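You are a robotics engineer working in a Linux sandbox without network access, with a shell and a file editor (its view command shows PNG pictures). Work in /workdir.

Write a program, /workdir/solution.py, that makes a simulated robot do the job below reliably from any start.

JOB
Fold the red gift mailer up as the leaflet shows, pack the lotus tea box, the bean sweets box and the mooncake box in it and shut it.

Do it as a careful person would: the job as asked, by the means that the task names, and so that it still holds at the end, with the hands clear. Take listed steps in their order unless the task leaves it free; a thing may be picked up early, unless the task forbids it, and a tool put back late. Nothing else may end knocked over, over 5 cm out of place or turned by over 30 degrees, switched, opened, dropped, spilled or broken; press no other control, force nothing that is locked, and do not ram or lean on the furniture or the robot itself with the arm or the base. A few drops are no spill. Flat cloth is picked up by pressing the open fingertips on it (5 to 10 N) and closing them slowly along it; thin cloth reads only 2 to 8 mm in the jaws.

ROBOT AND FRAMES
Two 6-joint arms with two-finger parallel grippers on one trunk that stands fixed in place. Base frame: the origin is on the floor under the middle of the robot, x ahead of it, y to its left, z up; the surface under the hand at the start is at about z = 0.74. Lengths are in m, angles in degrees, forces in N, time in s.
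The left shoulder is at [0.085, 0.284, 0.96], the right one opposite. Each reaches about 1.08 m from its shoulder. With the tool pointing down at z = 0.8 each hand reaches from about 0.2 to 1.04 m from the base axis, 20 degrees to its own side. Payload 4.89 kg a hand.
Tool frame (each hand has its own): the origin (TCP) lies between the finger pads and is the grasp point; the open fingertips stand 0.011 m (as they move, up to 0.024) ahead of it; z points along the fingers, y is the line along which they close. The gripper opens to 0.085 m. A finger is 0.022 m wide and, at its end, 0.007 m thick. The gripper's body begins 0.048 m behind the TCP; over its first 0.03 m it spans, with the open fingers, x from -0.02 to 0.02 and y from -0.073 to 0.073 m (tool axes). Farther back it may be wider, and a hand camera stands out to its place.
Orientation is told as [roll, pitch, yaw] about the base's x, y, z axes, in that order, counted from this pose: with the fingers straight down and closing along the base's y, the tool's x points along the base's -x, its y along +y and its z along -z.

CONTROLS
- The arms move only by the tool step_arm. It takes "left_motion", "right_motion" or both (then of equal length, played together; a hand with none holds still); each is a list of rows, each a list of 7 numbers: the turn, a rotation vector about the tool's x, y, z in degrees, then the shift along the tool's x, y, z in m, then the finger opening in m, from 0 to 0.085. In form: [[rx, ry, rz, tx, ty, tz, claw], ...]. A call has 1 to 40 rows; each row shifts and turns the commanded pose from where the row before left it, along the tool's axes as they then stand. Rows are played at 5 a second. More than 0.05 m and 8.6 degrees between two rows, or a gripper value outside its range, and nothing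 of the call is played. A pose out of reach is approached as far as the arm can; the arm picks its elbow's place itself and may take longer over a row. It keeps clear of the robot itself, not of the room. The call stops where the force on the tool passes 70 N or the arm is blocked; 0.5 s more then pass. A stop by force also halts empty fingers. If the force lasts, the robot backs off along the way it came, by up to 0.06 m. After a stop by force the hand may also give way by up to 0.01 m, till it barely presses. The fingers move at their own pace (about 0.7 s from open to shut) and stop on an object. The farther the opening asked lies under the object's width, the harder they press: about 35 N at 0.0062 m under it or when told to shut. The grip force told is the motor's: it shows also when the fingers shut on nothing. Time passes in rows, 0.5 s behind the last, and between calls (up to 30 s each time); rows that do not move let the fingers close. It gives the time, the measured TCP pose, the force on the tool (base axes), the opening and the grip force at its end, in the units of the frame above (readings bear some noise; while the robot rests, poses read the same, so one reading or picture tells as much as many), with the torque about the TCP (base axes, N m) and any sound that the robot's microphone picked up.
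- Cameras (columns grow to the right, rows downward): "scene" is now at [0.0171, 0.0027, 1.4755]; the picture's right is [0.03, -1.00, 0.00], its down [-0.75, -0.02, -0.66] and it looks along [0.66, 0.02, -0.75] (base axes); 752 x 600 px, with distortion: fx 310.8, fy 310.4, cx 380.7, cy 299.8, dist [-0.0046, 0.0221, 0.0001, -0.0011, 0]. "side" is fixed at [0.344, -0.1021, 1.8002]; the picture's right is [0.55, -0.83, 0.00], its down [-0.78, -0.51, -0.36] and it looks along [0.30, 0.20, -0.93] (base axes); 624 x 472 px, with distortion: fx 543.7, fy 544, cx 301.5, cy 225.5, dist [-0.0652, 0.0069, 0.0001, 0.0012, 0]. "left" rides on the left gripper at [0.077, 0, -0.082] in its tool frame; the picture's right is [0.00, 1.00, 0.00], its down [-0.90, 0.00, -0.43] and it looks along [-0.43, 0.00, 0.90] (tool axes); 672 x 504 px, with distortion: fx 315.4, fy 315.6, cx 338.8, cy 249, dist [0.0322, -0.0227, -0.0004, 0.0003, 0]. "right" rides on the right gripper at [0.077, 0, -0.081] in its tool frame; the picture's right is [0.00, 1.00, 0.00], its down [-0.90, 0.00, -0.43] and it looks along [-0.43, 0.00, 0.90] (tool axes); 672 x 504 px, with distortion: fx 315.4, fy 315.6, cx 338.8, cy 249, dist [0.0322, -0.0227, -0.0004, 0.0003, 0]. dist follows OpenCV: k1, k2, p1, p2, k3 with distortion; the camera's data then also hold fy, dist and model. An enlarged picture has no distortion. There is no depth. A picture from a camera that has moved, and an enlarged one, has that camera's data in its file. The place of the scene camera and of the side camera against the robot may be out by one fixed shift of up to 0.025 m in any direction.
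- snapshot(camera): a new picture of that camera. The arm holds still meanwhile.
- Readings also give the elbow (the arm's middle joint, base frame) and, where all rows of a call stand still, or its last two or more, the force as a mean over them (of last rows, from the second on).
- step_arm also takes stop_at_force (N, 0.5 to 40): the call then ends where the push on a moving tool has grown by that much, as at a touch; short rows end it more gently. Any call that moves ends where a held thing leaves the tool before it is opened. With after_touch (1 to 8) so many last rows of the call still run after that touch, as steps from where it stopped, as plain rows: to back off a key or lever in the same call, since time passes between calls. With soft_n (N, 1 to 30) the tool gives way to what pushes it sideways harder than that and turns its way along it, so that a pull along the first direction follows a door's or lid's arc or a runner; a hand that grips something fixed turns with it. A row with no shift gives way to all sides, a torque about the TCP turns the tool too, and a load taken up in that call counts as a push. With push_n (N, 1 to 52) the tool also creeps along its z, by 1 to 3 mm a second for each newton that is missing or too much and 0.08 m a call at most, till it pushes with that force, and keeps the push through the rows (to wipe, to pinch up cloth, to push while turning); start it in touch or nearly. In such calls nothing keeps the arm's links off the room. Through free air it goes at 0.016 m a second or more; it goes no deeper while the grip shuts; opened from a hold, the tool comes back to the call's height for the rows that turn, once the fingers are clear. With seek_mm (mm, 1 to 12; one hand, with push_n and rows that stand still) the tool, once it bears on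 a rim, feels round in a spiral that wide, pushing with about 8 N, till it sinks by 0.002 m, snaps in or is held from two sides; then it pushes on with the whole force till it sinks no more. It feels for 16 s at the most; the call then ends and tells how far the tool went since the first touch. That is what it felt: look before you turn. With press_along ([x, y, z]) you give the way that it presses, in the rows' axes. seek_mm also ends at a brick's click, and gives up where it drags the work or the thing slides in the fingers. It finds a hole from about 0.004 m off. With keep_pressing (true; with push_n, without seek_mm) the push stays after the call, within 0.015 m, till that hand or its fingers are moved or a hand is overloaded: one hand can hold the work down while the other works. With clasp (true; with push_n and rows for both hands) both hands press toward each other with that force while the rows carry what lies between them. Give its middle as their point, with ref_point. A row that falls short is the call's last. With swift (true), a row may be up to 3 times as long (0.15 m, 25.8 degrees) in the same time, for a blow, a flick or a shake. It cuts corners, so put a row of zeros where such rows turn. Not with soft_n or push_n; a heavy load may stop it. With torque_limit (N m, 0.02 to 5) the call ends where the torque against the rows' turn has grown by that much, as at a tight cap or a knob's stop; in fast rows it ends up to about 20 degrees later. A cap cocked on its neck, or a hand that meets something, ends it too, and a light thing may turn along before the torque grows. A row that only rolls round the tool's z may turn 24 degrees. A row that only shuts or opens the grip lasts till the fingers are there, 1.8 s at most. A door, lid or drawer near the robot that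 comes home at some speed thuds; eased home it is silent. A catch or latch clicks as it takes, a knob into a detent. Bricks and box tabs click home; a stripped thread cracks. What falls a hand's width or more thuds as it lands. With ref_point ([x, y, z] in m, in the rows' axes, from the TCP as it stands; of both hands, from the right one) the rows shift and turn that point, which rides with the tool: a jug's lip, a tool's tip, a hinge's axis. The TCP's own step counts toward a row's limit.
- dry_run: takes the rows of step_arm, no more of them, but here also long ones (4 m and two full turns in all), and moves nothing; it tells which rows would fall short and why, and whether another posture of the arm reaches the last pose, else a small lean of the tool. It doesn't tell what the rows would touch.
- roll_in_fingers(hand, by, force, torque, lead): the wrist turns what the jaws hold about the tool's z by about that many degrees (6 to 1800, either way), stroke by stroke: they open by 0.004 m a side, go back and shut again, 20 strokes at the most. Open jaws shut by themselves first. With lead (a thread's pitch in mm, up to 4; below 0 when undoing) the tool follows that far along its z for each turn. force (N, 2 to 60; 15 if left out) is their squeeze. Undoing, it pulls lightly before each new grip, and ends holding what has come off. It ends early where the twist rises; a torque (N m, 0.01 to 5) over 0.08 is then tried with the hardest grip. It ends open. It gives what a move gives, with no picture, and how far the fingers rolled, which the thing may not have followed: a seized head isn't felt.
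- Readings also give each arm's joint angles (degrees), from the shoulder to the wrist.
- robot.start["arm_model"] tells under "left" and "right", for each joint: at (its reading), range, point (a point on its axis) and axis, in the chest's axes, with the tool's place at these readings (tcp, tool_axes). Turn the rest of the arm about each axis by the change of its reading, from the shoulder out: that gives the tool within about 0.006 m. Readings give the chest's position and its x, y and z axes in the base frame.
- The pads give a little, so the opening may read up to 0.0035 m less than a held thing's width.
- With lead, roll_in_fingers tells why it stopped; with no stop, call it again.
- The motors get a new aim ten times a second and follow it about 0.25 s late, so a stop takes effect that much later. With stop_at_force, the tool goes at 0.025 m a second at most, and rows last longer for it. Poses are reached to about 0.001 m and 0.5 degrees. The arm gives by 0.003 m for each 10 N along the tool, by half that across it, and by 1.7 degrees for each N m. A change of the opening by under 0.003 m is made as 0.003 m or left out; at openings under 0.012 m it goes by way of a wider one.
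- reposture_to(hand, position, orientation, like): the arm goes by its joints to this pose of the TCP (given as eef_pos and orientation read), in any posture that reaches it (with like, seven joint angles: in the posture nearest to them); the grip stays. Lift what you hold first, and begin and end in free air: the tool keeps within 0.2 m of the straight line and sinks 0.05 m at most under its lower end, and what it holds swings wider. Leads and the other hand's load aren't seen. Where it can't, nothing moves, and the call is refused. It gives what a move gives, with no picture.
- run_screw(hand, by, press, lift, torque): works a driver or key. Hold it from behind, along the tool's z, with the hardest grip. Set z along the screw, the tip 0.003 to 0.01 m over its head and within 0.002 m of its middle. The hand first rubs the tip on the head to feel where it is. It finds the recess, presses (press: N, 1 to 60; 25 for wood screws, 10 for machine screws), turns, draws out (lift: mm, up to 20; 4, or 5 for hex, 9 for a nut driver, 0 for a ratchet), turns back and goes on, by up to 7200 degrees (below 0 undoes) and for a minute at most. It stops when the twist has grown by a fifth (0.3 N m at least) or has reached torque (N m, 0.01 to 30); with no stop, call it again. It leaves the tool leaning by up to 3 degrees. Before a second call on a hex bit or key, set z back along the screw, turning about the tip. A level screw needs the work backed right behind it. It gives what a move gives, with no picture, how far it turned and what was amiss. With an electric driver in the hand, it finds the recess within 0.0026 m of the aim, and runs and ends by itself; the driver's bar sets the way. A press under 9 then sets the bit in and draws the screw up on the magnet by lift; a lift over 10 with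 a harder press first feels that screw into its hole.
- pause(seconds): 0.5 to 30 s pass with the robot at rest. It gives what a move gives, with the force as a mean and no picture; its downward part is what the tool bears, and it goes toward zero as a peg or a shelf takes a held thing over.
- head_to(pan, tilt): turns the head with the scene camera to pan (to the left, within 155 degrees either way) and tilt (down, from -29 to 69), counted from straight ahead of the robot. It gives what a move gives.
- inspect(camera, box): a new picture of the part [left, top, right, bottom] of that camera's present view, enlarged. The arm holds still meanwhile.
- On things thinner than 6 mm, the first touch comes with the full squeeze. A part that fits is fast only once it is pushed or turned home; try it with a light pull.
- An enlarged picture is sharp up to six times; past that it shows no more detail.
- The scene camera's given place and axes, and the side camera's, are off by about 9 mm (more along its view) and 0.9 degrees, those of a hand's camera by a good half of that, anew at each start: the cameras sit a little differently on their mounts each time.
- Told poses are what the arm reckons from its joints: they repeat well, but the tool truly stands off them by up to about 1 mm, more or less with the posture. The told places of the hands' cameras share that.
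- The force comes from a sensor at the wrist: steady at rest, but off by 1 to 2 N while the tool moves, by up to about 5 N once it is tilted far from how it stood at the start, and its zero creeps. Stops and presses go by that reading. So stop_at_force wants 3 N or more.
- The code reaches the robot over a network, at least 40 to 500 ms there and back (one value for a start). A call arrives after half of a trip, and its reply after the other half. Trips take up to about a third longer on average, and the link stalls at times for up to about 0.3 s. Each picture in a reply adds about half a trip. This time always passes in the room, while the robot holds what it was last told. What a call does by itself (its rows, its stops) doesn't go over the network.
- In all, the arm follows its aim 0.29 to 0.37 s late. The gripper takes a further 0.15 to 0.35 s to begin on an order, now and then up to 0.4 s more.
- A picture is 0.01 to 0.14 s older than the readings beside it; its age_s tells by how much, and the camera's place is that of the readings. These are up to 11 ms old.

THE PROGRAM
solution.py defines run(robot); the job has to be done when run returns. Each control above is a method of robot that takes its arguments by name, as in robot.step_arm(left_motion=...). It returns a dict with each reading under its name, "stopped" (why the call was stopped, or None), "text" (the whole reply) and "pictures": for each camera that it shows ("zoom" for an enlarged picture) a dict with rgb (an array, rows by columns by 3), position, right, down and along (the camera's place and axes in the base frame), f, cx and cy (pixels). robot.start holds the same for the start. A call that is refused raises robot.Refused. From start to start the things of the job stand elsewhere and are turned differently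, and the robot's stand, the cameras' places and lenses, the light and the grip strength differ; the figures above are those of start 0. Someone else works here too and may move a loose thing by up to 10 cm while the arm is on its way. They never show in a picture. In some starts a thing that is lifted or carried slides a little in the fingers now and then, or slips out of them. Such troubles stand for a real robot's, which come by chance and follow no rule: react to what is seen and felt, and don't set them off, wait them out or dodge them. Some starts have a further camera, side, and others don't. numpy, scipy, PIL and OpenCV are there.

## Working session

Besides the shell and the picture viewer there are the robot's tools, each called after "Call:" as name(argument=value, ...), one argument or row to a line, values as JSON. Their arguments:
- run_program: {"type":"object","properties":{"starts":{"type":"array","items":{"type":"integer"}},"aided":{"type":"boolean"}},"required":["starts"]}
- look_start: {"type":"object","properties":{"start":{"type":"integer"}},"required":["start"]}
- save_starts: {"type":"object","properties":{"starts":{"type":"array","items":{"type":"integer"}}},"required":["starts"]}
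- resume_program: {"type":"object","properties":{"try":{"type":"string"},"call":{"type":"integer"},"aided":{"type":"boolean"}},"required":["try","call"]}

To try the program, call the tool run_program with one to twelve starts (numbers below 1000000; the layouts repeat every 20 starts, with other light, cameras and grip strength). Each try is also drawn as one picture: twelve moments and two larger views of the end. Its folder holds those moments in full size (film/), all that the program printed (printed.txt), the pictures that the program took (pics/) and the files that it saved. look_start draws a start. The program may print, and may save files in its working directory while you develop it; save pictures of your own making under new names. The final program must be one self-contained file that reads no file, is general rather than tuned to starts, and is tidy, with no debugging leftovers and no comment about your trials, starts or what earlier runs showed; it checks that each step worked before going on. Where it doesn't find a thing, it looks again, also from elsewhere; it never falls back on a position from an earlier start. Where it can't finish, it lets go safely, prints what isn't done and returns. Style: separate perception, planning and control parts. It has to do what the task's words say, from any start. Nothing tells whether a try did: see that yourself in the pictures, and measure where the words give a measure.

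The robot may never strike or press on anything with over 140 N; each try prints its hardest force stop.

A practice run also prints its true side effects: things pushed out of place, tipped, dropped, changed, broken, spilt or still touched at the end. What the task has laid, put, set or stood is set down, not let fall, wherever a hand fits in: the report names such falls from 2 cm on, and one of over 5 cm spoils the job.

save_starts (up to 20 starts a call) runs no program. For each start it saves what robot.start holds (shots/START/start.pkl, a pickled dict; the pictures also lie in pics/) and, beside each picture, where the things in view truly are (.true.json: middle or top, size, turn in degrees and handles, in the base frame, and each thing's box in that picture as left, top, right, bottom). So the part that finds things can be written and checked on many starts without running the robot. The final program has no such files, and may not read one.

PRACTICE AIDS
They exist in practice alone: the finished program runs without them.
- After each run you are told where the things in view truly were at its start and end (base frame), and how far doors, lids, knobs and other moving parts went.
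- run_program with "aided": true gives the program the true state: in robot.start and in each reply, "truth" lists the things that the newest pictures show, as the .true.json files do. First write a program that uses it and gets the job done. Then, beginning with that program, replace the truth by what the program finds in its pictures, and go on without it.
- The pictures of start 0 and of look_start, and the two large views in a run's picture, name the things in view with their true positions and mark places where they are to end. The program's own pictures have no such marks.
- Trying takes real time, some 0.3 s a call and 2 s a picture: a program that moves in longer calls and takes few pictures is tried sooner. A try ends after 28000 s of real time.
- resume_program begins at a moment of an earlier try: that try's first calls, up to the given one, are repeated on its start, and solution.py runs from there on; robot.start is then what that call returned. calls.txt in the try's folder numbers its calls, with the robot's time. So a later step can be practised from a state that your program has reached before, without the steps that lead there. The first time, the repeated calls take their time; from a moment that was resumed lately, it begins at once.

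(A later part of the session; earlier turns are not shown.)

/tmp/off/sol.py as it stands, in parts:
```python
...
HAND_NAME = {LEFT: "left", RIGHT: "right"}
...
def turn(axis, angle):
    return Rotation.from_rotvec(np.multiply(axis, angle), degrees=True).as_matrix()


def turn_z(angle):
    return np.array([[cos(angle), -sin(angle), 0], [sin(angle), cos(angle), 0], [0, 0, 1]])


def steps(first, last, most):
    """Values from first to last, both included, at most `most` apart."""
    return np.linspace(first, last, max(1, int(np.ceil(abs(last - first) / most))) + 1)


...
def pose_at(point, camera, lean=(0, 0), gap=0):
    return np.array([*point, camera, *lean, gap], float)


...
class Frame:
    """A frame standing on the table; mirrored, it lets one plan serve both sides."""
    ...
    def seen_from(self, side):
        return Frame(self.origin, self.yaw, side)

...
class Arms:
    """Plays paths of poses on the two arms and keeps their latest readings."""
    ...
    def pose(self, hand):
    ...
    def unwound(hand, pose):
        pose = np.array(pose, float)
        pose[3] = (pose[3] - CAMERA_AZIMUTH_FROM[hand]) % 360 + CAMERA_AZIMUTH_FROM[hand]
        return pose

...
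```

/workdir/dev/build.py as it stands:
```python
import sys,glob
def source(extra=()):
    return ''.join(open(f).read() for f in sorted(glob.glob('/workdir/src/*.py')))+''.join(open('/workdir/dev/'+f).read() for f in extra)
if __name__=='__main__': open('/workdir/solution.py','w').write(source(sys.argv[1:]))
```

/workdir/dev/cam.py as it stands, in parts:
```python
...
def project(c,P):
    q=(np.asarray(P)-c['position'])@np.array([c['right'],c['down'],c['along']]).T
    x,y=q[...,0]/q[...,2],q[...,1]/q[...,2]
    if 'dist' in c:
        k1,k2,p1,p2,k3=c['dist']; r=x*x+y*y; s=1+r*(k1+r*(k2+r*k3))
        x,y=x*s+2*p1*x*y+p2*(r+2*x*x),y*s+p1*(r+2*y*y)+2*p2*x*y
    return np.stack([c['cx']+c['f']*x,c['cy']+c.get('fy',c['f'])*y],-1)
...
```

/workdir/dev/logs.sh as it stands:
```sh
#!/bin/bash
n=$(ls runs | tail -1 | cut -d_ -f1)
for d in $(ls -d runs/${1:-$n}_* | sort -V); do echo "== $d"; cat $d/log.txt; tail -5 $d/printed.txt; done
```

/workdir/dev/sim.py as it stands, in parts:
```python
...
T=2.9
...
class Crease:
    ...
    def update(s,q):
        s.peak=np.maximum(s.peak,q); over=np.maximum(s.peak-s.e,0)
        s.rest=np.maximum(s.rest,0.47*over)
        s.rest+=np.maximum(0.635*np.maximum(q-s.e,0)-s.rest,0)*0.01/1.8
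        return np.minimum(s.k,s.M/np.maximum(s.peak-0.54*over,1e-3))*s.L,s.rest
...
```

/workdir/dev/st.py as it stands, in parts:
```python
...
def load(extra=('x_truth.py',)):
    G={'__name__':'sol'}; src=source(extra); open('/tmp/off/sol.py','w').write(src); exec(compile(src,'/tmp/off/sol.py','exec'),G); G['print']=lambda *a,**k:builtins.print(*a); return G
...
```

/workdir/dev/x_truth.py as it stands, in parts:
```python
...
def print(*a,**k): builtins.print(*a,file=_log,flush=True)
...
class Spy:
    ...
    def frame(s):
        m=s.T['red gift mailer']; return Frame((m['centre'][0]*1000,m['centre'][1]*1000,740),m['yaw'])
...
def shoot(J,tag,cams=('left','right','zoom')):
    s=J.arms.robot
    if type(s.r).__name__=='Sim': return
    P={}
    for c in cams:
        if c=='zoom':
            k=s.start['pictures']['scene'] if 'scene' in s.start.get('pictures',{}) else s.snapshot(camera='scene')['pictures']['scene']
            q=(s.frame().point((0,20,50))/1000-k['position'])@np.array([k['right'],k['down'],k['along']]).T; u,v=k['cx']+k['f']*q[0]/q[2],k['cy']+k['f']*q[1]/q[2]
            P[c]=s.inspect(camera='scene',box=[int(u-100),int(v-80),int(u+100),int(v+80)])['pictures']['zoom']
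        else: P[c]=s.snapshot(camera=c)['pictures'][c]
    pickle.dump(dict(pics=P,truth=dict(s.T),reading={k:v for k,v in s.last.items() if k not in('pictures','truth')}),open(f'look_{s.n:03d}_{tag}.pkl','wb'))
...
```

```bash
cd /workdir; sh dev/logs.sh | cut -c1-230
```

```text
== runs/013_start18
#4 standby! t2 L -169,-41,170.8 F-1,-0,2 | R 170,-40,169.9 F0,-1,0 @204,-25,-83 
#7 slid t13 L -16,-45,5.3 F0,1,4 | R 198,48,169.8 F0,-1,1 @113,-8,-83 
#8 slid t15 L -20,-54,5.2 F-1,0,5 | R 208,76,169.8 F0,-1,0 @84,-2,-83 
#9 slid t16 L -21,-54,5.4 F0,0,6 | R 209,81,169.8 F0,-1,1 @79,-1,-83 
#14 standby! t21 L -170,-40,170.8 F-0,-0,1 | R 171,-39,169.3 F1,-0,0 @79,-1,-83 
#16 levered t29 L -30,-106,4.8 F-2,-3,20 | R 110,259,25.3 F2,-2,2 @79,-1,-83 
#19 hold t35 L -30,12,5.4 F-2,-2,11 | R 54,259,24.9 F3,-3,2 @79,-1,-83 
#20 fold t39 L -30,12,5.4 F-2,-2,11 | R 54,229,110.2 F2,-2,2 @79,-1,-83 
#23 fold t45 L -150,-26,7.4 F-1,-3,16 w34 | R 55,29,201.8 F2,-2,1 @79,-1,-83 
#24 fold t48 L -150,-26,7.4 F-1,-3,17 w34 | R 54,-105,122.7 F1,-2,1 @79,-1,-83 
#31 standby! t63 L -170,-40,170.7 F-1,0,1 | R 169,-39,168.6 F1,-0,0 @79,-1,-83 
#31 done! t63 L -170,-40,170.7 F-1,0,1 | R 169,-39,168.6 F1,-0,0 @79,-1,-83 
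#33 hold t72 L -26,-86,-2.7 F-3,-6,1 w62 | R 27,13,4.3 F1,-5,13 @79,0,-83 
#34 fold t74 L -26,-84,36.0 F-4,-3,-3 w61 | R 27,14,5.0 F1,-3,15 @80,0,-83 tilt1 fw23
#35 fold t76 L -25,-65,51.9 F-1,-4,-1 w40 | R 27,15,4.3 F0,2,12 @82,0,-84 fw59
#36 fold t78 L -24,-34,56.5 F-0,-4,1 w35 | R 27,15,4.3 F-0,2,12 @82,0,-84 fw94
#37 fold t81 L -24,-3,42.5 F1,-4,6 w35 | R 27,15,4.3 F-0,1,12 @82,0,-84 fw135
#44 standby! t94 L -170,-40,171.3 F-0,-0,1 | R 169,-40,168.6 F1,-1,0 @81,0,-84 fw78
#44 done! t94 L -171,-35,171.3 F-0,-0,1 | R 167,-41,168.6 F1,-1,0 @81,0,-84 fw78
#47 near t105 L -25,-1,7.5 F-1,-5,14 | R 117,-91,15.0 F1,-2,2 @81,0,-84 
#48 fold t108 L -25,0,7.2 F-1,-2,13 | R 92,-21,15.3 F3,-2,1 @83,0,-83 rfe99 fw83
#49 fold t110 L -25,0,7.2 F-1,-2,13 | R 67,-27,15.0 F2,-0,1 @83,0,-83 rfe148 fw76
#51 ear! t118 L -25,0,7.2 F-1,-2,13 | R 197,-33,95.3 F0,-1,1 @83,0,-83 rfe85 fw75
#52 near t120 L -25,0,7.2 F-1,-1,13 | R 116,109,15.0 F1,-1,2 @83,0,-83 
#53 fold t124 L -25,0,7.2 F-1,-2,13 | R 89,41,15.0 F-0,-1,2 @83,0,-83 
#54 fold t126 L -25,0,7.2 F-1,-2,13 | R 66,47,15.4 F0,-1,1 @83,0,-83 
#56 ear! t133 L -25,0,7.2 F-2,-1,12 | R 199,51,94.5 F-0,-1,1 @83,0,-83 rfe85 fw75
#61 standby! t138 L -170,-40,171.7 F-0,-0,1 | R 169,-39,168.9 F1,-1,0 @83,0,-83 rfe85 fw75
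#64 near t149 L 117,-93,16.9 F2,-0,2 | R -25,1,7.9 F-0,-5,20 @83,0,-83 
#65 fold t152 L 92,-24,17.6 F2,-1,2 | R -25,1,7.9 F-3,-4,19 @84,0,-84 lfe98 fw84
#66 fold t154 L 67,-28,17.5 F2,0,2 | R -25,1,7.9 F-0,-2,19 @84,0,-84 lfe145 fw76
#68 ear! t161 L 198,-34,96.8 F1,-0,2 | R -25,1,7.9 F-1,-2,19 @84,0,-84 rfe85 lfe84 fw74
#69 near t164 L 116,108,16.8 F2,-0,3 | R -25,1,7.9 F0,-2,19 @84,0,-84 
#70 fold t167 L 90,40,16.8 F3,-1,2 | R -25,1,7.9 F0,-1,18 @84,0,-84 
#71 fold t169 L 66,46,17.4 F3,-0,2 | R -25,1,7.9 F-0,-2,18 @84,0,-84 
#73 ear! t176 L 198,51,96.1 F2,-1,2 | R -25,1,7.9 F-1,-1,18 @84,0,-84 rfe85 lfe84 fw74
#78 standby! t181 L -170,-40,171.1 F-1,0,0 | R 170,-40,168.7 F-0,-0,-0 @83,0,-84 rfe85 lfe84 fw74
#80 TROUBLE the hand does not bear on the mailer t189 L 0,-0,5.3 F-1,-1,3 | R 170,-41,168.9 F0,-0,0 @84,0,-84 
```

```bash
cd /workdir; ls runs/013_start18; python3 - <<'E'
import pickle,cv2,numpy as np,glob,sys
sys.path.insert(0,'dev'); from cam import *
fs=sorted(glob.glob('runs/013_start18/look_*.pkl')); d=pickle.load(open(fs[1],'rb'))
out=[]
for k in ('left','zoom'):
    c=d['pics'][k]; im=c['rgb'].copy()
    for x,col in ((.415,(0,0,255)),(.385,(255,255,0))):
        P=np.c_[np.full(30,x),np.linspace(-.3,.3,30),np.full(30,.74)]
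        for u in project(c,P): cv2.circle(im,tuple(int(v) for v in u),2,col,-1)
    out.append(cv2.resize(im,(672,504)))
cv2.imwrite('/tmp/s.png',np.hstack(out)[...,::-1])
E
```

```text
calls.txt
film
film.png
log.txt
look_004_sb.pkl
look_014_sb.pkl
look_031_sb.pkl
look_044_sb.pkl
look_061_sb.pkl
look_078_sb.pkl
pics
printed.txt
solution.py
```

View /tmp/s.png

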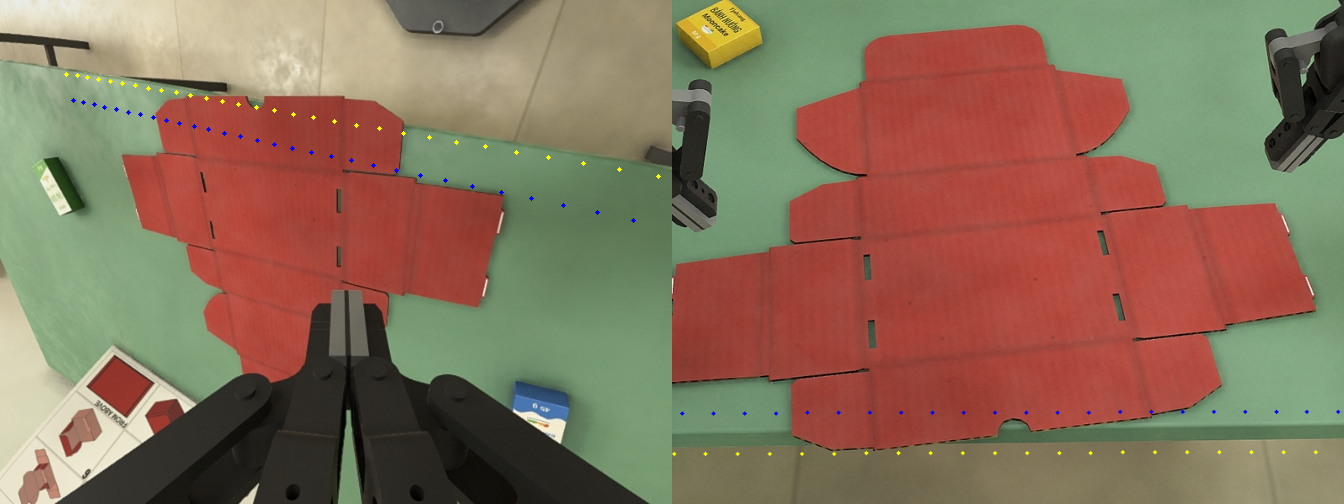

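```bash
cd /workdir; python3 - <<'E'
import pickle,cv2,numpy as np,glob,sys
fs=sorted(glob.glob('runs/013_start18/look_*.pkl')); d=pickle.load(open(fs[4],'rb'))
a=d['pics']['right']['rgb']; b=d['pics']['left']['rgb']
c=a[60:330,130:490]; c=cv2.resize(c,None,fx=2,fy=2,interpolation=cv2.INTER_CUBIC)
f=c.astype(np.float32); r=(f[...,0]-f[...,1])/(f[...,0]+f[...,1]+20); r=np.clip((r+.3)*300,0,255).astype(np.uint8)
cv2.imwrite('/tmp/s.png',np.hstack([c,np.dstack([r]*3)])[...,::-1])
E
```

```text
(no output)
```

View /tmp/s.png

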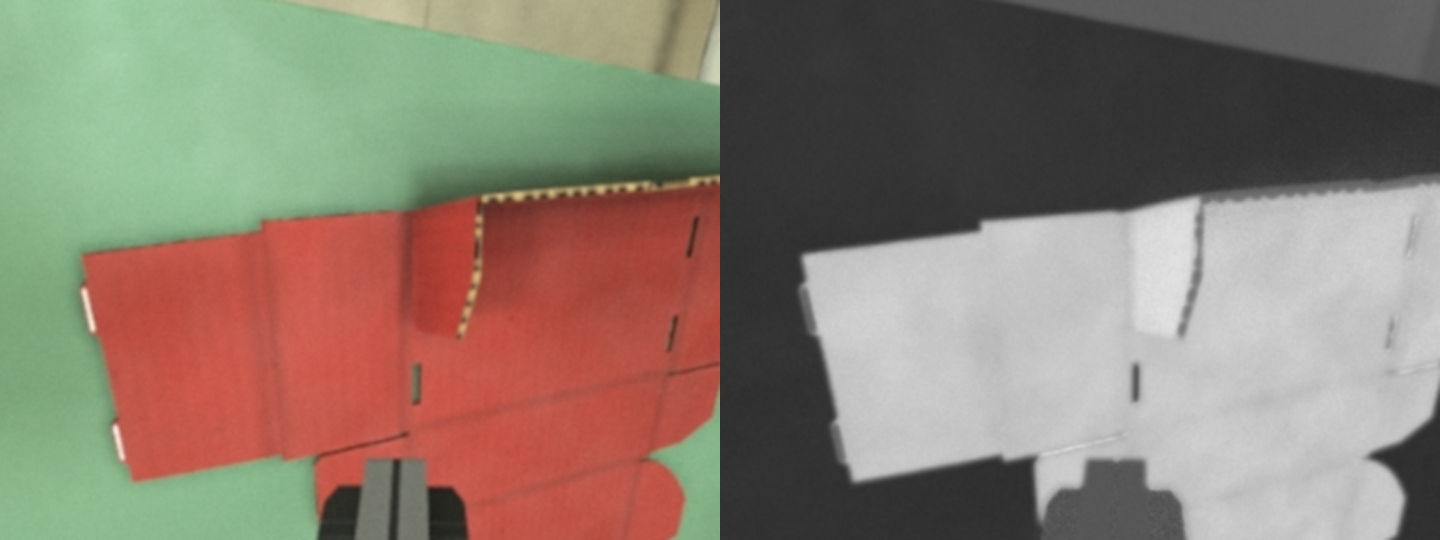

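```bash
cd /workdir/src
cat > b_model.py <<'E'


# --------------------------------------------------------- the mailer's model

CARD = 2.9
HALF_DEPTH, HALF_WIDTH, HEIGHT = 56.6, 93.3, 62.9
SIDE_NAME = HAND_NAME


class Panel:
    """A convex piece of the flat blank, hinged to its parent about `axis` through `pivot`."""

    def __init__(self, parent, pivot, axis, outline):
        self.parent, self.pivot, self.axis = parent, np.array([*pivot, 0.0]), np.array([*axis, 0.0])
        self.outline = np.array([(x, y, 0) for x, y in outline], float)
        runs = np.roll(self.outline, -1, 0) - self.outline
        normals = np.cross(runs, (0, 0, 1)) / np.linalg.norm(runs, axis=1)[:, None]
        self.normals = normals * np.sign(normals[0] @ (self.outline[0] - self.outline.mean(0)))
        self.reaches = (self.normals * self.outline).sum(1)
        marks = [(corner + run * u, normal) for corner, run, normal in zip(self.outline, runs, self.normals)
                 for n in [int(np.linalg.norm(run) / 4)] for u in (np.arange(n) + 1) / (n + 1)]
        marks = [(p, normal) for p, normal in marks if abs(p[0]) > 14 or p[1] > -110]    # not at the thumb notch
        self.rim, self.rim_normals = map(np.array, zip(*marks))


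def blank_panels():
    def both(half):
        return half + [(-x, y) for x, y in reversed(half)]

    panels = {
        "floor": Panel(None, (0, 0), (1, 0), both([(93.3, -56.6), (93.3, 56.6)])),
        "front wall": Panel("floor", (0, -56.6), (-1, 0), both([(91.4, -56.6), (91.4, -119.5)])),
        "back wall": Panel("floor", (0, 56.6), (1, 0), both([(91.4, 56.6), (91.4, 119.7)])),
        "lid": Panel("back wall", (0, 119.7), (1, 0), both([(83.3, 119.7), (83.3, 229.4)])),
        "tuck flap": Panel("lid", (0, 229.4), (1, 0), both(
            [(78, 229.4), (78, 264), (76.3, 272.7), (71.6, 279.9), (64.4, 284.6), (56, 286.3)])),
    }
    ear = [(90, 59.9), (139, 59.9), (143, 63), (143, 101.5), (117, 116), (90, 118)]
    wing = [(82, 123), (92, 124.5), (103, 130), (114, 139), (125, 152), (136.5, 169), (136.5, 204), (82, 223)]
    for side, name in SIDE_NAME.items():
        for part, parent, outline in (
                ("front ear", "front wall", [(x, -y) for x, y in ear]),
                ("back ear", "back wall", ear),
                ("lid wing", "lid", wing),
                ("outer wall", "floor", [(93.3, -58), (156.2, -58), (156.2, 58), (93.3, 58)]),
                ("wall top", f"{name} outer wall", [(156.2, -54.3), (163.1, -54), (163.1, 54), (156.2, 54.3)]),
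                ("inner wall", f"{name} wall top", [(163.1, -54), (224.6, -51), (224.6, 51), (163.1, 54)])):
            outline = [(side * x, y) for x, y in outline]
            panels[f"{name} {part}"] = Panel(parent, outline[0], (0, -side), outline)
    return panels


PANELS = blank_panels()
SLOTS = np.array([(sx * 87.2, sy * y, 0) for sx in (-1, 1) for sy in (-1, 1) for y in steps(22, 38, 4)])


def placed_panels(state):
    """Axes and offset of each panel, which take the flat blank's points to the base frame.

    The state holds x, y, z (of the table) and yaw, and the angle of each panel's crease.
    """
    placed = {"floor": (turn_z(state["yaw"]), np.array([state["x"], state["y"], state["z"] + CARD / 2]))}
    for name, panel in PANELS.items():
        if panel.parent:
            axes, offset = placed[panel.parent]
            fold = turn(panel.axis, state[name])
            placed[name] = axes @ fold, offset + axes @ (panel.pivot - fold @ panel.pivot)
    return placed
E
cat > c_vision.py <<'E'


# ---------------------------------------------------------------- perception

class Picture:
    """A camera picture.  `mount` corrects the camera's told place: a turn and a shift in its own axes."""

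    def __init__(self, camera, data, mount):
        self.camera, self.mount = camera, mount
        self.told_position = np.array(data["position"], float) * 1000
        u, _, v = np.linalg.svd(np.array([data["right"], data["down"], data["along"]], float))
        self.told_axes = u @ v
        self.focal = np.array([data["f"], data.get("fy", data["f"])], float)
        self.centre = np.array([data["cx"], data["cy"]], float)
        self.distortion = np.array(data.get("dist", np.zeros(5)), float)
        self.rgb = cv2.GaussianBlur(np.asarray(data["rgb"], np.float32), (0, 0), 0.6)
        red, green, _ = np.moveaxis(self.rgb, 2, 0)
        self.excess = red - green
        self.redness = self.excess / (red + green + 20)

    def place(self):
        return self.told_position + self.mount[3:] @ self.told_axes, turn(self.mount[:3], 1) @ self.told_axes

    def project(self, points):
        position, axes = self.place()
        q = (np.asarray(points) - position) @ axes.T
        x, y = np.moveaxis(np.clip(q[..., :2] / np.maximum(q[..., 2:], 1), -1.6, 1.6), -1, 0)
        k1, k2, p1, p2, k3 = self.distortion
        r = np.minimum(x * x + y * y, 2.5)
        radial = 1 + r * (k1 + r * (k2 + r * k3))
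        bent = np.stack([x * radial + 2 * p1 * x * y + p2 * (r + 2 * x * x),
                         y * radial + 2 * p2 * x * y + p1 * (r + 2 * y * y)], -1)
        return self.centre + self.focal * bent

    def rays(self, pixels):
        flat = ((np.asarray(pixels, float) - self.centre) / self.focal).reshape(-1, 1, 2)
        flat = cv2.undistortPoints(flat, np.eye(3), self.distortion).reshape(-1, 2)
        return np.c_[flat, np.ones(len(flat))] @ self.place()[1]

    def on_level(self, pixels, z):
        """Where the pixels' rays meet the level plane at the height z."""
        position, rays = self.place()[0], self.rays(pixels)
        return position + rays * ((z - position[2]) / np.minimum(rays[:, 2], -1e-3))[:, None]

    def shows(self, pixels, margin=4):
        return np.all((pixels > margin) & (pixels < np.array(self.excess.shape[::-1]) - 1 - margin), -1)

    @staticmethod
    def sample(image, pixels):
        pixels = pixels.astype(np.float32)
        return cv2.remap(image, pixels[..., 0], pixels[..., 1], cv2.INTER_LINEAR, borderMode=cv2.BORDER_REPLICATE)

    def profiles(self, image, pixels, normals, offsets):
        return self.sample(image, pixels[:, None] + normals[:, None] * offsets[None, :, None])


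def peaks(strength, offsets):
    """The offset, finer than the grid, and the height of each row's highest peak."""
    rows, i = np.arange(len(strength)), strength[:, 1:-1].argmax(1) + 1
    before, top, after = strength[rows, i - 1], strength[rows, i], strength[rows, i + 1]
    nudge = np.clip(0.5 * (before - after) / np.minimum(before - 2 * top + after, -1e-6), -0.5, 0.5)
    return offsets[i] + nudge * (offsets[1] - offsets[0]), top


def gauss_newton_step(values, spreads, prior, residuals, scale):
    """Improve `values` (a list of (container, key)) on robustly weighted residuals and a Gaussian prior."""
    now = residuals()
    jacobian = np.zeros((len(now), len(values)))
    for i, (holder, key) in enumerate(values):
        holder[key] += 0.05
        jacobian[:, i] = (residuals() - now) / 0.05
        holder[key] -= 0.05
    drift = np.array([holder[key] for holder, key in values]) - prior
    step = np.zeros(len(values))
    for _ in range(4):
        weights = 1 / (1 + ((now + jacobian @ step) / scale) ** 2) ** 2 / 4
        step = -np.linalg.solve(jacobian.T @ (jacobian * weights[:, None]) + np.diag(spreads ** -2.0),
                                jacobian.T @ (now * weights) + drift / spreads ** 2)
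    for (holder, key), change in zip(values, step):
        holder[key] += change


def card_depths(placed, origin, rays):
    """For each panel and ray, the multiple of the ray at which it meets the panel, or infinity."""
    depths = np.full((len(PANELS), len(rays)), np.inf)
    for row, (name, panel) in zip(depths, PANELS.items()):
        axes, offset = placed[name]
        start, ways = (origin - offset) @ axes, rays @ axes
        depth = -start[2] / np.where(np.abs(ways[:, 2]) < 1e-9, 1e-9, ways[:, 2])
        inside = ((start + ways * depth[:, None]) @ panel.normals.T <= panel.reaches + 0.7).all(1) & (depth > 0)
        row[inside] = depth[inside]
    return depths


class Marks:
    """The points of the mailer that should show in a picture, on its outline or on a pale line."""

    def __init__(self, picture, state):
        self.picture = picture
        placed, eye = placed_panels(state), picture.place()[0]
        groups = [(name, panel.rim, panel.rim_normals, False) for name, panel in PANELS.items()]
        groups.append(("floor", SLOTS, np.tile([1.0, 0, 0], (len(SLOTS), 1)), True))
        panel, flat, spot, across, line, usable = map(np.concatenate, zip(*(
            self.candidates(placed, eye, state["z"], *group) for group in groups)))
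        pixels = picture.project(spot)
        usable &= picture.shows(pixels)
        panel, flat, spot, across, line, pixels = (a[usable] for a in (panel, flat, spot, across, line, pixels))
        normals = picture.project(spot + across) - pixels
        normals /= np.maximum(np.linalg.norm(normals, axis=1), 1e-9)[:, None]
        pixel_size = (np.linalg.norm(spot - eye, axis=1) / picture.focal[0])[:, None]
        depths = card_depths(placed, eye, spot - eye)
        depths[panel, np.arange(len(panel))] = np.inf
        hidden = depths.min(0) < 0.985
        backed, fronted = (np.isfinite(card_depths(placed, eye, spot + across * pixel_size * k - eye)).any(0)
                           for k in (4, -2.5))
        keep = ~hidden & fronted & (line | ~backed)
        self.panel, self.flat, self.normals, self.line = panel[keep], flat[keep], normals[keep], (line & backed)[keep]
        self.across = across[keep]

    @staticmethod
    def candidates(placed, eye, table, name, rim, rim_normals, slot):
        axes, offset = placed[name]
        view = (eye - offset) @ axes - rim
        view /= np.linalg.norm(view, axis=1)[:, None]
        facing, cut_facing = view[:, 2], (view * rim_normals).sum(1)
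        pale = np.abs(rim_normals[:, 1]) > 0.5     # cuts across the flutes are cream, cuts along them red
        line = slot | pale & (cut_facing > 0.45) & ((rim @ axes[2] + offset[2]) > table + 12)
        depth = np.where(line, 0, np.where((cut_facing > 0) & ~pale, -1, 1) * np.sign(facing) * CARD / 2)
        flat = rim + depth[:, None] * [0, 0, 1]
        across = np.cross(np.cross(rim_normals, (0, 0, 1)), view)
        across *= np.sign((across * rim_normals).sum(1))[:, None]
        across /= np.maximum(np.linalg.norm(across, axis=1), 1e-9)[:, None]
        usable = line | (np.abs(facing) > 0.15)
        index = np.full(len(rim), list(PANELS).index(name))
        return index, flat, flat @ axes.T + offset, across @ axes.T, line, usable

    def pixels(self, placed):
        axes, offsets = map(np.array, zip(*placed.values()))
        return self.picture.project(np.einsum("nij,nj->ni", axes[self.panel], self.flat) + offsets[self.panel])

    def seek(self, placed, reach):
        """Look along each mark's normal for its edge or line."""
        pixels, picture = self.pixels(placed), self.picture
        self.found, self.targets = np.zeros(len(pixels), bool), pixels
        if not len(pixels):
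            return
        offsets = steps(-reach, reach, 0.5)

        def at(image, shift):
            return picture.profiles(image, pixels, self.normals, offsets + shift)

        inner, outer = at(picture.redness, -2.5), at(picture.redness, 2.5)
        fall = (at(picture.excess, -0.75) - at(picture.excess, 0.75)) / 25
        edge = np.minimum(fall, 1 + fall / 10) * (inner > 0.17) * (outer < 0.15) * (inner - outer > 0.13)
        inner, outer = at(picture.redness, -3.5), at(picture.redness, 3.5)
        dip = (np.minimum(inner, outer) - (at(picture.redness, -0.7) + at(picture.redness, 0.7)) / 2) / 0.15
        line = np.minimum(dip, 1 + dip / 10) * (np.minimum(inner, outer) > 0.2)
        strength = np.where(self.line[:, None], line, edge) * (1 - 0.03 * (offsets / reach) ** 2)
        offset, height = peaks(strength, offsets)
        self.found = (height > 0.35) & (np.abs(offset) < reach - 0.6)
        self.targets = pixels + self.normals * offset[:, None]

    def misfit(self, placed):
        return ((self.pixels(placed) - self.targets) * self.normals).sum(1)[self.found]


def fit_mailer(pictures, state, spreads, mounts=(), reaches=(12, 8, 5, 3, 3, 3)):
    """Refine the state's entries named in `spreads`, and the given mounts, on the pictures' edges.

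    Returns, for each panel, how many marks should show and how many of them do.
    """
    values = [(state, key) for key in spreads] + [(mount, i) for mount in mounts for i in range(6)]
    sigmas = np.array(list(spreads.values()) + [0.6, 0.6, 0.6, 5, 5, 5] * len(mounts), float)
    prior = np.array([state[key] for key in spreads] + [0] * 6 * len(mounts), float)

    def residuals():
        placed = placed_panels(state)
        return np.concatenate([m.misfit(placed) for m in marks])

    for reach in reaches:
        marks = [Marks(picture, state) for picture in pictures]
        for m in marks:
            m.seek(placed_panels(state), reach)
        gauss_newton_step(values, sigmas, prior, residuals, max(1.2, reach / 2.5))
    panel = np.concatenate([m.panel for m in marks])
    good = np.concatenate([m.panel[m.found] for m in marks])[np.abs(residuals()) < 1.5]
    return {name: np.array([np.sum(panel == i), np.sum(good == i)]) for i, name in enumerate(PANELS)}
E
sed -i '/^CARD = 2.9$/d; /^HALF_DEPTH, HALF_WIDTH, HEIGHT = /d' f_job.py
cat > ../dev/vt.py <<'E'
import sys; sys.path.insert(0,'/workdir/dev')
from st import *
G=load(); globals().update({k:v for k,v in G.items() if not k.startswith('__') and k not in('print','Sim')})
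def truth_state(T):
    m=T['red gift mailer']; s={n:T.get(n,{}).get('now',0) for n in PANELS if n!='floor'}; s.update(x=m['centre'][0]*1000,y=m['centre'][1]*1000,z=740,yaw=m['yaw']); return s
def overlay(p,state,k=1,reach=3):
    m=Marks(p,state); pl=placed_panels(state); m.seek(pl,reach); im=cv2.resize(p.rgb.clip(0,255).astype(np.uint8),None,fx=k,fy=k,interpolation=cv2.INTER_CUBIC)
    e=np.abs(((m.pixels(pl)-m.targets)*m.normals).sum(1))
    for u,f,l,x in zip(m.pixels(pl),m.found,m.line,e):
        cv2.circle(im,tuple(np.round((u+.5)*k-.5).astype(int).tolist()),1,(0,0,0) if not f else (255,255,0) if x>1.5 else (0,255,255) if l else (0,0,255),-1)
    return im
def grid(ims,cols,path='/tmp/s.png'):
    ims=[cv2.resize(i,ims[0].shape[1::-1]) for i in ims]
    while len(ims)%cols: ims.append(ims[0]*0)
    cv2.imwrite(path,np.vstack([np.hstack(ims[i:i+cols]) for i in range(0,len(ims),cols)])[...,::-1])
ab=lambda k:''.join(w[0] for w in k.split()) if ' ' in k else k
E
cat > /tmp/v1.py <<'E'
import sys; sys.path.insert(0,'/workdir/dev')
from vt import *
fs=sorted(glob.glob('/workdir/runs/013_start18/look_*.pkl')); D=[pickle.load(open(f,'rb')) for f in fs]
M={c:np.zeros(6) for c in('left','right')}
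st0=pickle.load(open('/workdir/shots/18/start.pkl','rb'))
P=[Picture(c,D[0]['pics'][c],M[c]) for c in M]+[Picture(c,st0['pictures'][c],M[c]) for c in M]
s=truth_state(D[0]['truth']); s0=dict(s); s['x']+=4; s['yaw']+=2; t=time.time()
r=fit_mailer(P,s,dict(x=20,y=20,yaw=5),list(M.values())); print(time.time()-t,{k:round(s[k]-s0[k],2) for k in('x','y','yaw')},[m.round(2) for m in M.values()],sum(r.values()))
ims=[overlay(p,s) for p in P[1:3]]
for d in D[1:]:
    P=[Picture(c,d['pics'][c],M[c]) for c in M]; s0=truth_state(d['truth']); s=dict(s0); s['x']+=3; s['y']-=3
    free={n:15 for n in ('front wall','left front ear','right front ear') if s[n]>5}
    for n in free: s[n]+=7
    t=time.time(); r=fit_mailer(P,s,dict(x=20,y=20,yaw=5,**free)); print(round(time.time()-t,2),{ab(k):round(s[k]-s0[k],1) for k in('x','y','yaw',*free)},sum(r.values()),{ab(k):r[k].tolist() for k in free})
ims+=[overlay(p,s) for p in P]; grid(ims,2)
E
python3 /tmp/v1.py
```

```text
0.20392417907714844 {'x': np.float64(0.06), 'y': np.float64(0.25), 'yaw': np.float64(-0.33)} [array([-0.25,  0.19,  0.2 , -2.01,  0.97,  0.31]), array([ 0.49, -0.38,  0.68,  3.57, -0.52,  1.23])] [1485 1177]
0.09 {'x': np.float64(-0.3), 'y': np.float64(0.4), 'yaw': np.float64(-0.2)} [833 609] {}
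0.09 {'x': np.float64(-0.5), 'y': np.float64(0.5), 'yaw': np.float64(-0.2)} [834 612] {}
0.1 {'x': np.float64(0.1), 'y': np.float64(0.2), 'yaw': np.float64(-0.2), 'fw': np.float64(13.6)} [1097  462] {'fw': [173, 14]}
0.09 {'x': np.float64(-0.3), 'y': np.float64(0.4), 'yaw': np.float64(-0.2), 'fw': np.float64(1.5), 'rfe': np.float64(0.6)} [872 547] {'fw': [74, 53], 'rfe': [33, 23]}
0.1 {'x': np.float64(0.1), 'y': np.float64(0.1), 'yaw': np.float64(0.4), 'fw': np.float64(1.4), 'lfe': np.float64(0.5), 'rfe': np.float64(0.5)} [901 569] {'fw': [76, 51], 'lfe': [34, 24], 'rfe': [47, 26]}
```

View /tmp/s.png

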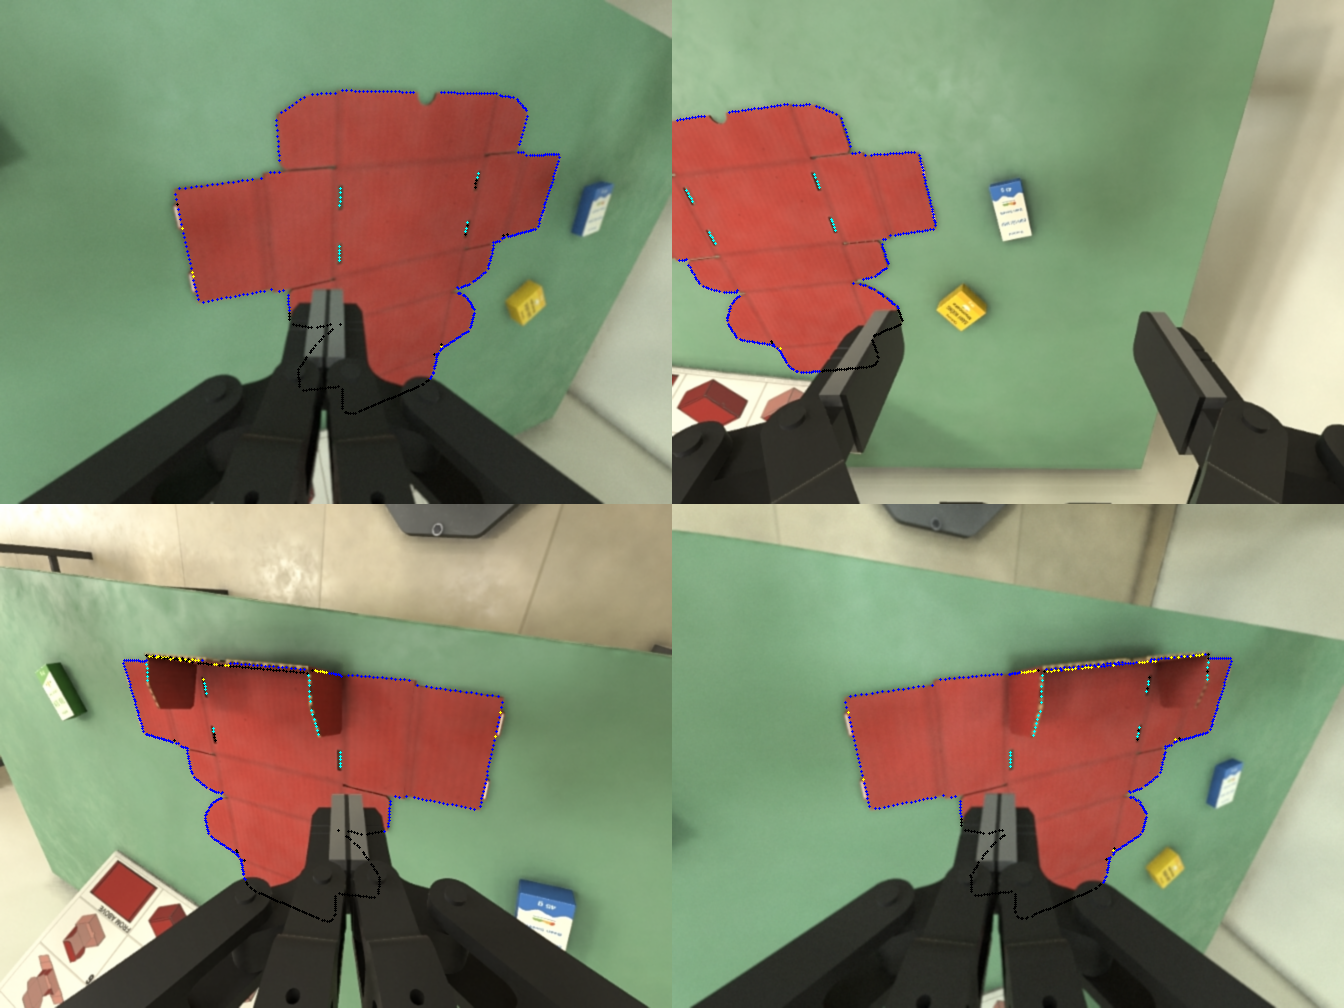

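```bash
cd /workdir; cat > /tmp/v2.py <<'E'
import sys; sys.path.insert(0,'/workdir/dev')
from vt import *
np.set_printoptions(suppress=True,linewidth=200)
for f in sorted(glob.glob('/workdir/runs/013_start18/look_*.pkl')):
    d=pickle.load(open(f,'rb')); A=Arms.__new__(Arms); A.reading=d['reading']; s=truth_state(d['truth']); F=Frame((s['x'],s['y'],740),s['yaw'])
    print(*[(A.pose(h)-A.unwound(h,F.seen_from(h)(pose_at((170,-40,170),-90,(25,0))))).round(2) for h in(-1,1)])
E
python3 /tmp/v2.py; sed -n 1,12p runs/013_start18/calls.txt | cut -c1-250
```

```text
[-1.17 -0.68  0.83 -0.2   0.1  -0.09  0.  ] [-0.27 -0.31 -0.08 -0.12  0.03  0.2   0.  ]
[-0.21 -0.05  0.77 -0.12 -0.06  0.09  0.  ] [ 0.66 -0.57 -0.67 -0.1  -0.06  0.09  0.  ]
[-0.18 -0.16  0.67 -0.3   0.12  0.11  0.  ] [ 0.68  0.89 -1.38 -0.2  -0.11  0.19  0.  ]
[-0.08 -0.43  1.33 -0.22  0.   -0.1   0.  ] [-0.18  1.13 -1.45  0.1   0.04  0.    0.  ]
[ 0.37  0.45  1.67  0.   -0.01  0.1   0.  ] [ 0.88  0.72 -1.13 -0.13 -0.35 -0.14  0.  ]
[ 0.01  0.26  1.09 -0.1   0.02  0.2   0.  ] [-0.28  0.23 -1.35  0.1   0.04  0.    0.  ]
1 1.9 s step_arm
2 2.3 s snapshot
3 2.8 s snapshot
4 3.5 s inspect
5 7.9 s step_arm
6 9.4 s step_arm
7 12.8 s step_arm
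8 14.6 s step_arm
9 15.8 s step_arm
10 17.4 s step_arm
11 21.1 s step_arm
12 21.5 s snapshot
```

```bash
cd /workdir; cat >> src/c_vision.py <<'E'


def find_table_edge(pictures, z):
    """The table's near edge as a frame: x along the edge to the right, y onto the table."""
    xs, ys = steps(150, 800, 1), steps(-450, 450, 10)
    grid = np.stack([*np.meshgrid(xs, ys), np.full((len(ys), len(xs)), z)], -1)
    points = []
    for picture in pictures:
        pixels = picture.project(grid)
        seen = cv2.erode(picture.shows(pixels).astype(np.uint8), np.ones((1, 25), np.uint8)) > 0
        redness = picture.sample(picture.redness, pixels)
        mean = cv2.blur(redness, (9, 1))
        before, after = np.roll(mean, 7, 1), np.roll(mean, -7, 1)
        lit = cv2.erode(picture.sample(picture.rgb[..., 1].copy(), pixels), np.ones((1, 25), np.uint8)) > 45
        fall = (np.roll(redness, 1, 1) - np.roll(redness, -1, 1)) * (
            seen & lit & (before - after > 0.07) & (after < -0.05) & (np.abs(before - 0.05) < 0.1))
        x, height = peaks(fall, xs)
        points += [(a, b) for a, b, h in zip(x, ys, height) if h > 0.012]
    points = np.array(points).reshape(-1, 2)
    lines = [(x - slope * y, slope) for x, y in points[::3] for slope in steps(-0.06, 0.06, 0.01)]
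    near = max((np.abs(points[:, 0] - x - slope * points[:, 1]) < 3 for x, slope in lines), key=np.sum, default=[])
    if np.sum(near) < 12:
        return None
    slope, x = np.polyfit(points[near, 1], points[near, 0], 1)
    return Frame((x, 0, z), -90 - np.degrees(slope))
E
cat > /tmp/v2.py <<'E'
import sys; sys.path.insert(0,'/workdir/dev')
from vt import *
np.set_printoptions(suppress=True,linewidth=200)
for k in list(range(20))+[38,58,78,98]:
    d=pickle.load(open(f'/workdir/shots/{k}/start.pkl','rb')); o=f'{k} E{EDGE[k%20]*1000:.0f}'
    for c in('scene','left','right'):
        p=Picture(c,d['pictures'][c],np.zeros(6)); r=p.redness; e=find_table_edge([p],740)
        o+=f" | {c[0]} g{np.median(r[r<-.06]):.2f} r{np.median(r[r>.25]) if (r>.25).any() else 0:.2f} G{np.median(p.rgb[...,1][r<-.06]):.0f} "+(f'{e.origin[0]:.0f}/{e.yaw+90:.1f} cam{p.told_position[0]:.0f}' if e else '-')
    print(o)
E
python3 /tmp/v2.py
```

```text
0 E475 | s g-0.12 r0.38 G140 465/0.6 cam17 | l g-0.11 r0.39 G144 484/0.5 cam520 | r g-0.10 r0.39 G148 483/0.4 cam537
1 E343 | s g-0.13 r0.38 G123 335/0.5 cam9 | l g-0.10 r0.40 G135 - | r g-0.12 r0.38 G140 -
2 E415 | s g-0.09 r0.41 G109 399/-0.1 cam28 | l g-0.08 r0.42 G110 439/-0.0 cam501 | r g-0.11 r0.39 G129 426/-0.1 cam470
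3 E525 | s g-0.12 r0.39 G115 507/-0.3 cam22 | l g-0.11 r0.39 G132 529/0.6 cam500 | r g-0.12 r0.38 G142 527/-0.3 cam454
4 E435 | s g-0.10 r0.39 G107 424/-0.1 cam8 | l g-0.10 r0.40 G110 439/-0.1 cam484 | r g-0.09 r0.41 G108 428/-0.0 cam479
5 E365 | s g-0.13 r0.39 G125 357/0.2 cam6 | l g-0.12 r0.38 G131 - | r g-0.11 r0.39 G113 -
6 E465 | s g-0.09 r0.42 G136 452/-0.8 cam16 | l g-0.09 r0.40 G141 422/0.5 cam476 | r g-0.10 r0.40 G137 430/-0.2 cam478
7 E445 | s g-0.12 r0.38 G125 433/0.6 cam16 | l g-0.12 r0.38 G140 - | r g-0.12 r0.38 G157 -
8 E335 | s g-0.12 r0.39 G113 323/0.1 cam7 | l g-0.11 r0.39 G109 - | r g-0.11 r0.39 G124 -
9 E455 | s g-0.13 r0.37 G90 444/-0.4 cam16 | l g-0.13 r0.38 G111 427/-0.1 cam494 | r g-0.09 r0.41 G116 432/-0.6 cam449
10 E385 | s g-0.12 r0.38 G139 378/0.6 cam12 | l g-0.11 r0.39 G159 - | r g-0.09 r0.40 G147 -
11 E405 | s g-0.14 r0.37 G120 396/0.2 cam12 | l g-0.12 r0.38 G128 - | r g-0.13 r0.38 G126 -
12 E520 | s g-0.13 r0.38 G121 508/-0.1 cam18 | l g-0.15 r0.36 G135 476/-0.3 cam478 | r g-0.11 r0.38 G147 -
13 E405 | s g-0.11 r0.39 G106 396/-0.7 cam11 | l g-0.09 r0.41 G92 - | r g-0.11 r0.39 G131 -
14 E325 | s g-0.13 r0.37 G123 311/-0.5 cam-6 | l g-0.11 r0.38 G140 - | r g-0.13 r0.38 G129 -
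15 E375 | s g-0.10 r0.40 G122 364/0.8 cam11 | l g-0.10 r0.39 G151 - | r g-0.10 r0.39 G139 -
16 E405 | s g-0.12 r0.39 G101 388/-0.8 cam12 | l g-0.10 r0.40 G156 - | r g-0.10 r0.40 G162 -
17 E555 | s g-0.10 r0.40 G112 540/1.1 cam18 | l g-0.12 r0.38 G123 530/0.8 cam494 | r g-0.11 r0.39 G143 530/-0.4 cam476
18 E415 | s g-0.13 r0.38 G125 394/0.8 cam22 | l g-0.11 r0.38 G165 - | r g-0.13 r0.36 G166 -
19 E475 | s g-0.09 r0.41 G114 462/-0.9 cam19 | l g-0.09 r0.40 G121 487/0.3 cam526 | r g-0.10 r0.40 G126 474/0.8 cam476
38 E415 | s g-0.14 r0.37 G107 352/0.5 cam16 | l g-0.15 r0.36 G116 383/-0.1 cam445 | r g-0.12 r0.38 G156 -
58 E415 | s g-0.13 r0.38 G118 376/0.5 cam29 | l g-0.12 r0.37 G172 - | r g-0.13 r0.37 G152 -
78 E415 | s g-0.12 r0.39 G110 358/-0.3 cam15 | l g-0.10 r0.39 G137 371/-0.1 cam441 | r g-0.10 r0.40 G139 -
98 E415 | s g-0.12 r0.39 G130 361/1.2 cam15 | l g-0.10 r0.39 G124 - | r g-0.10 r0.39 G143 -
```

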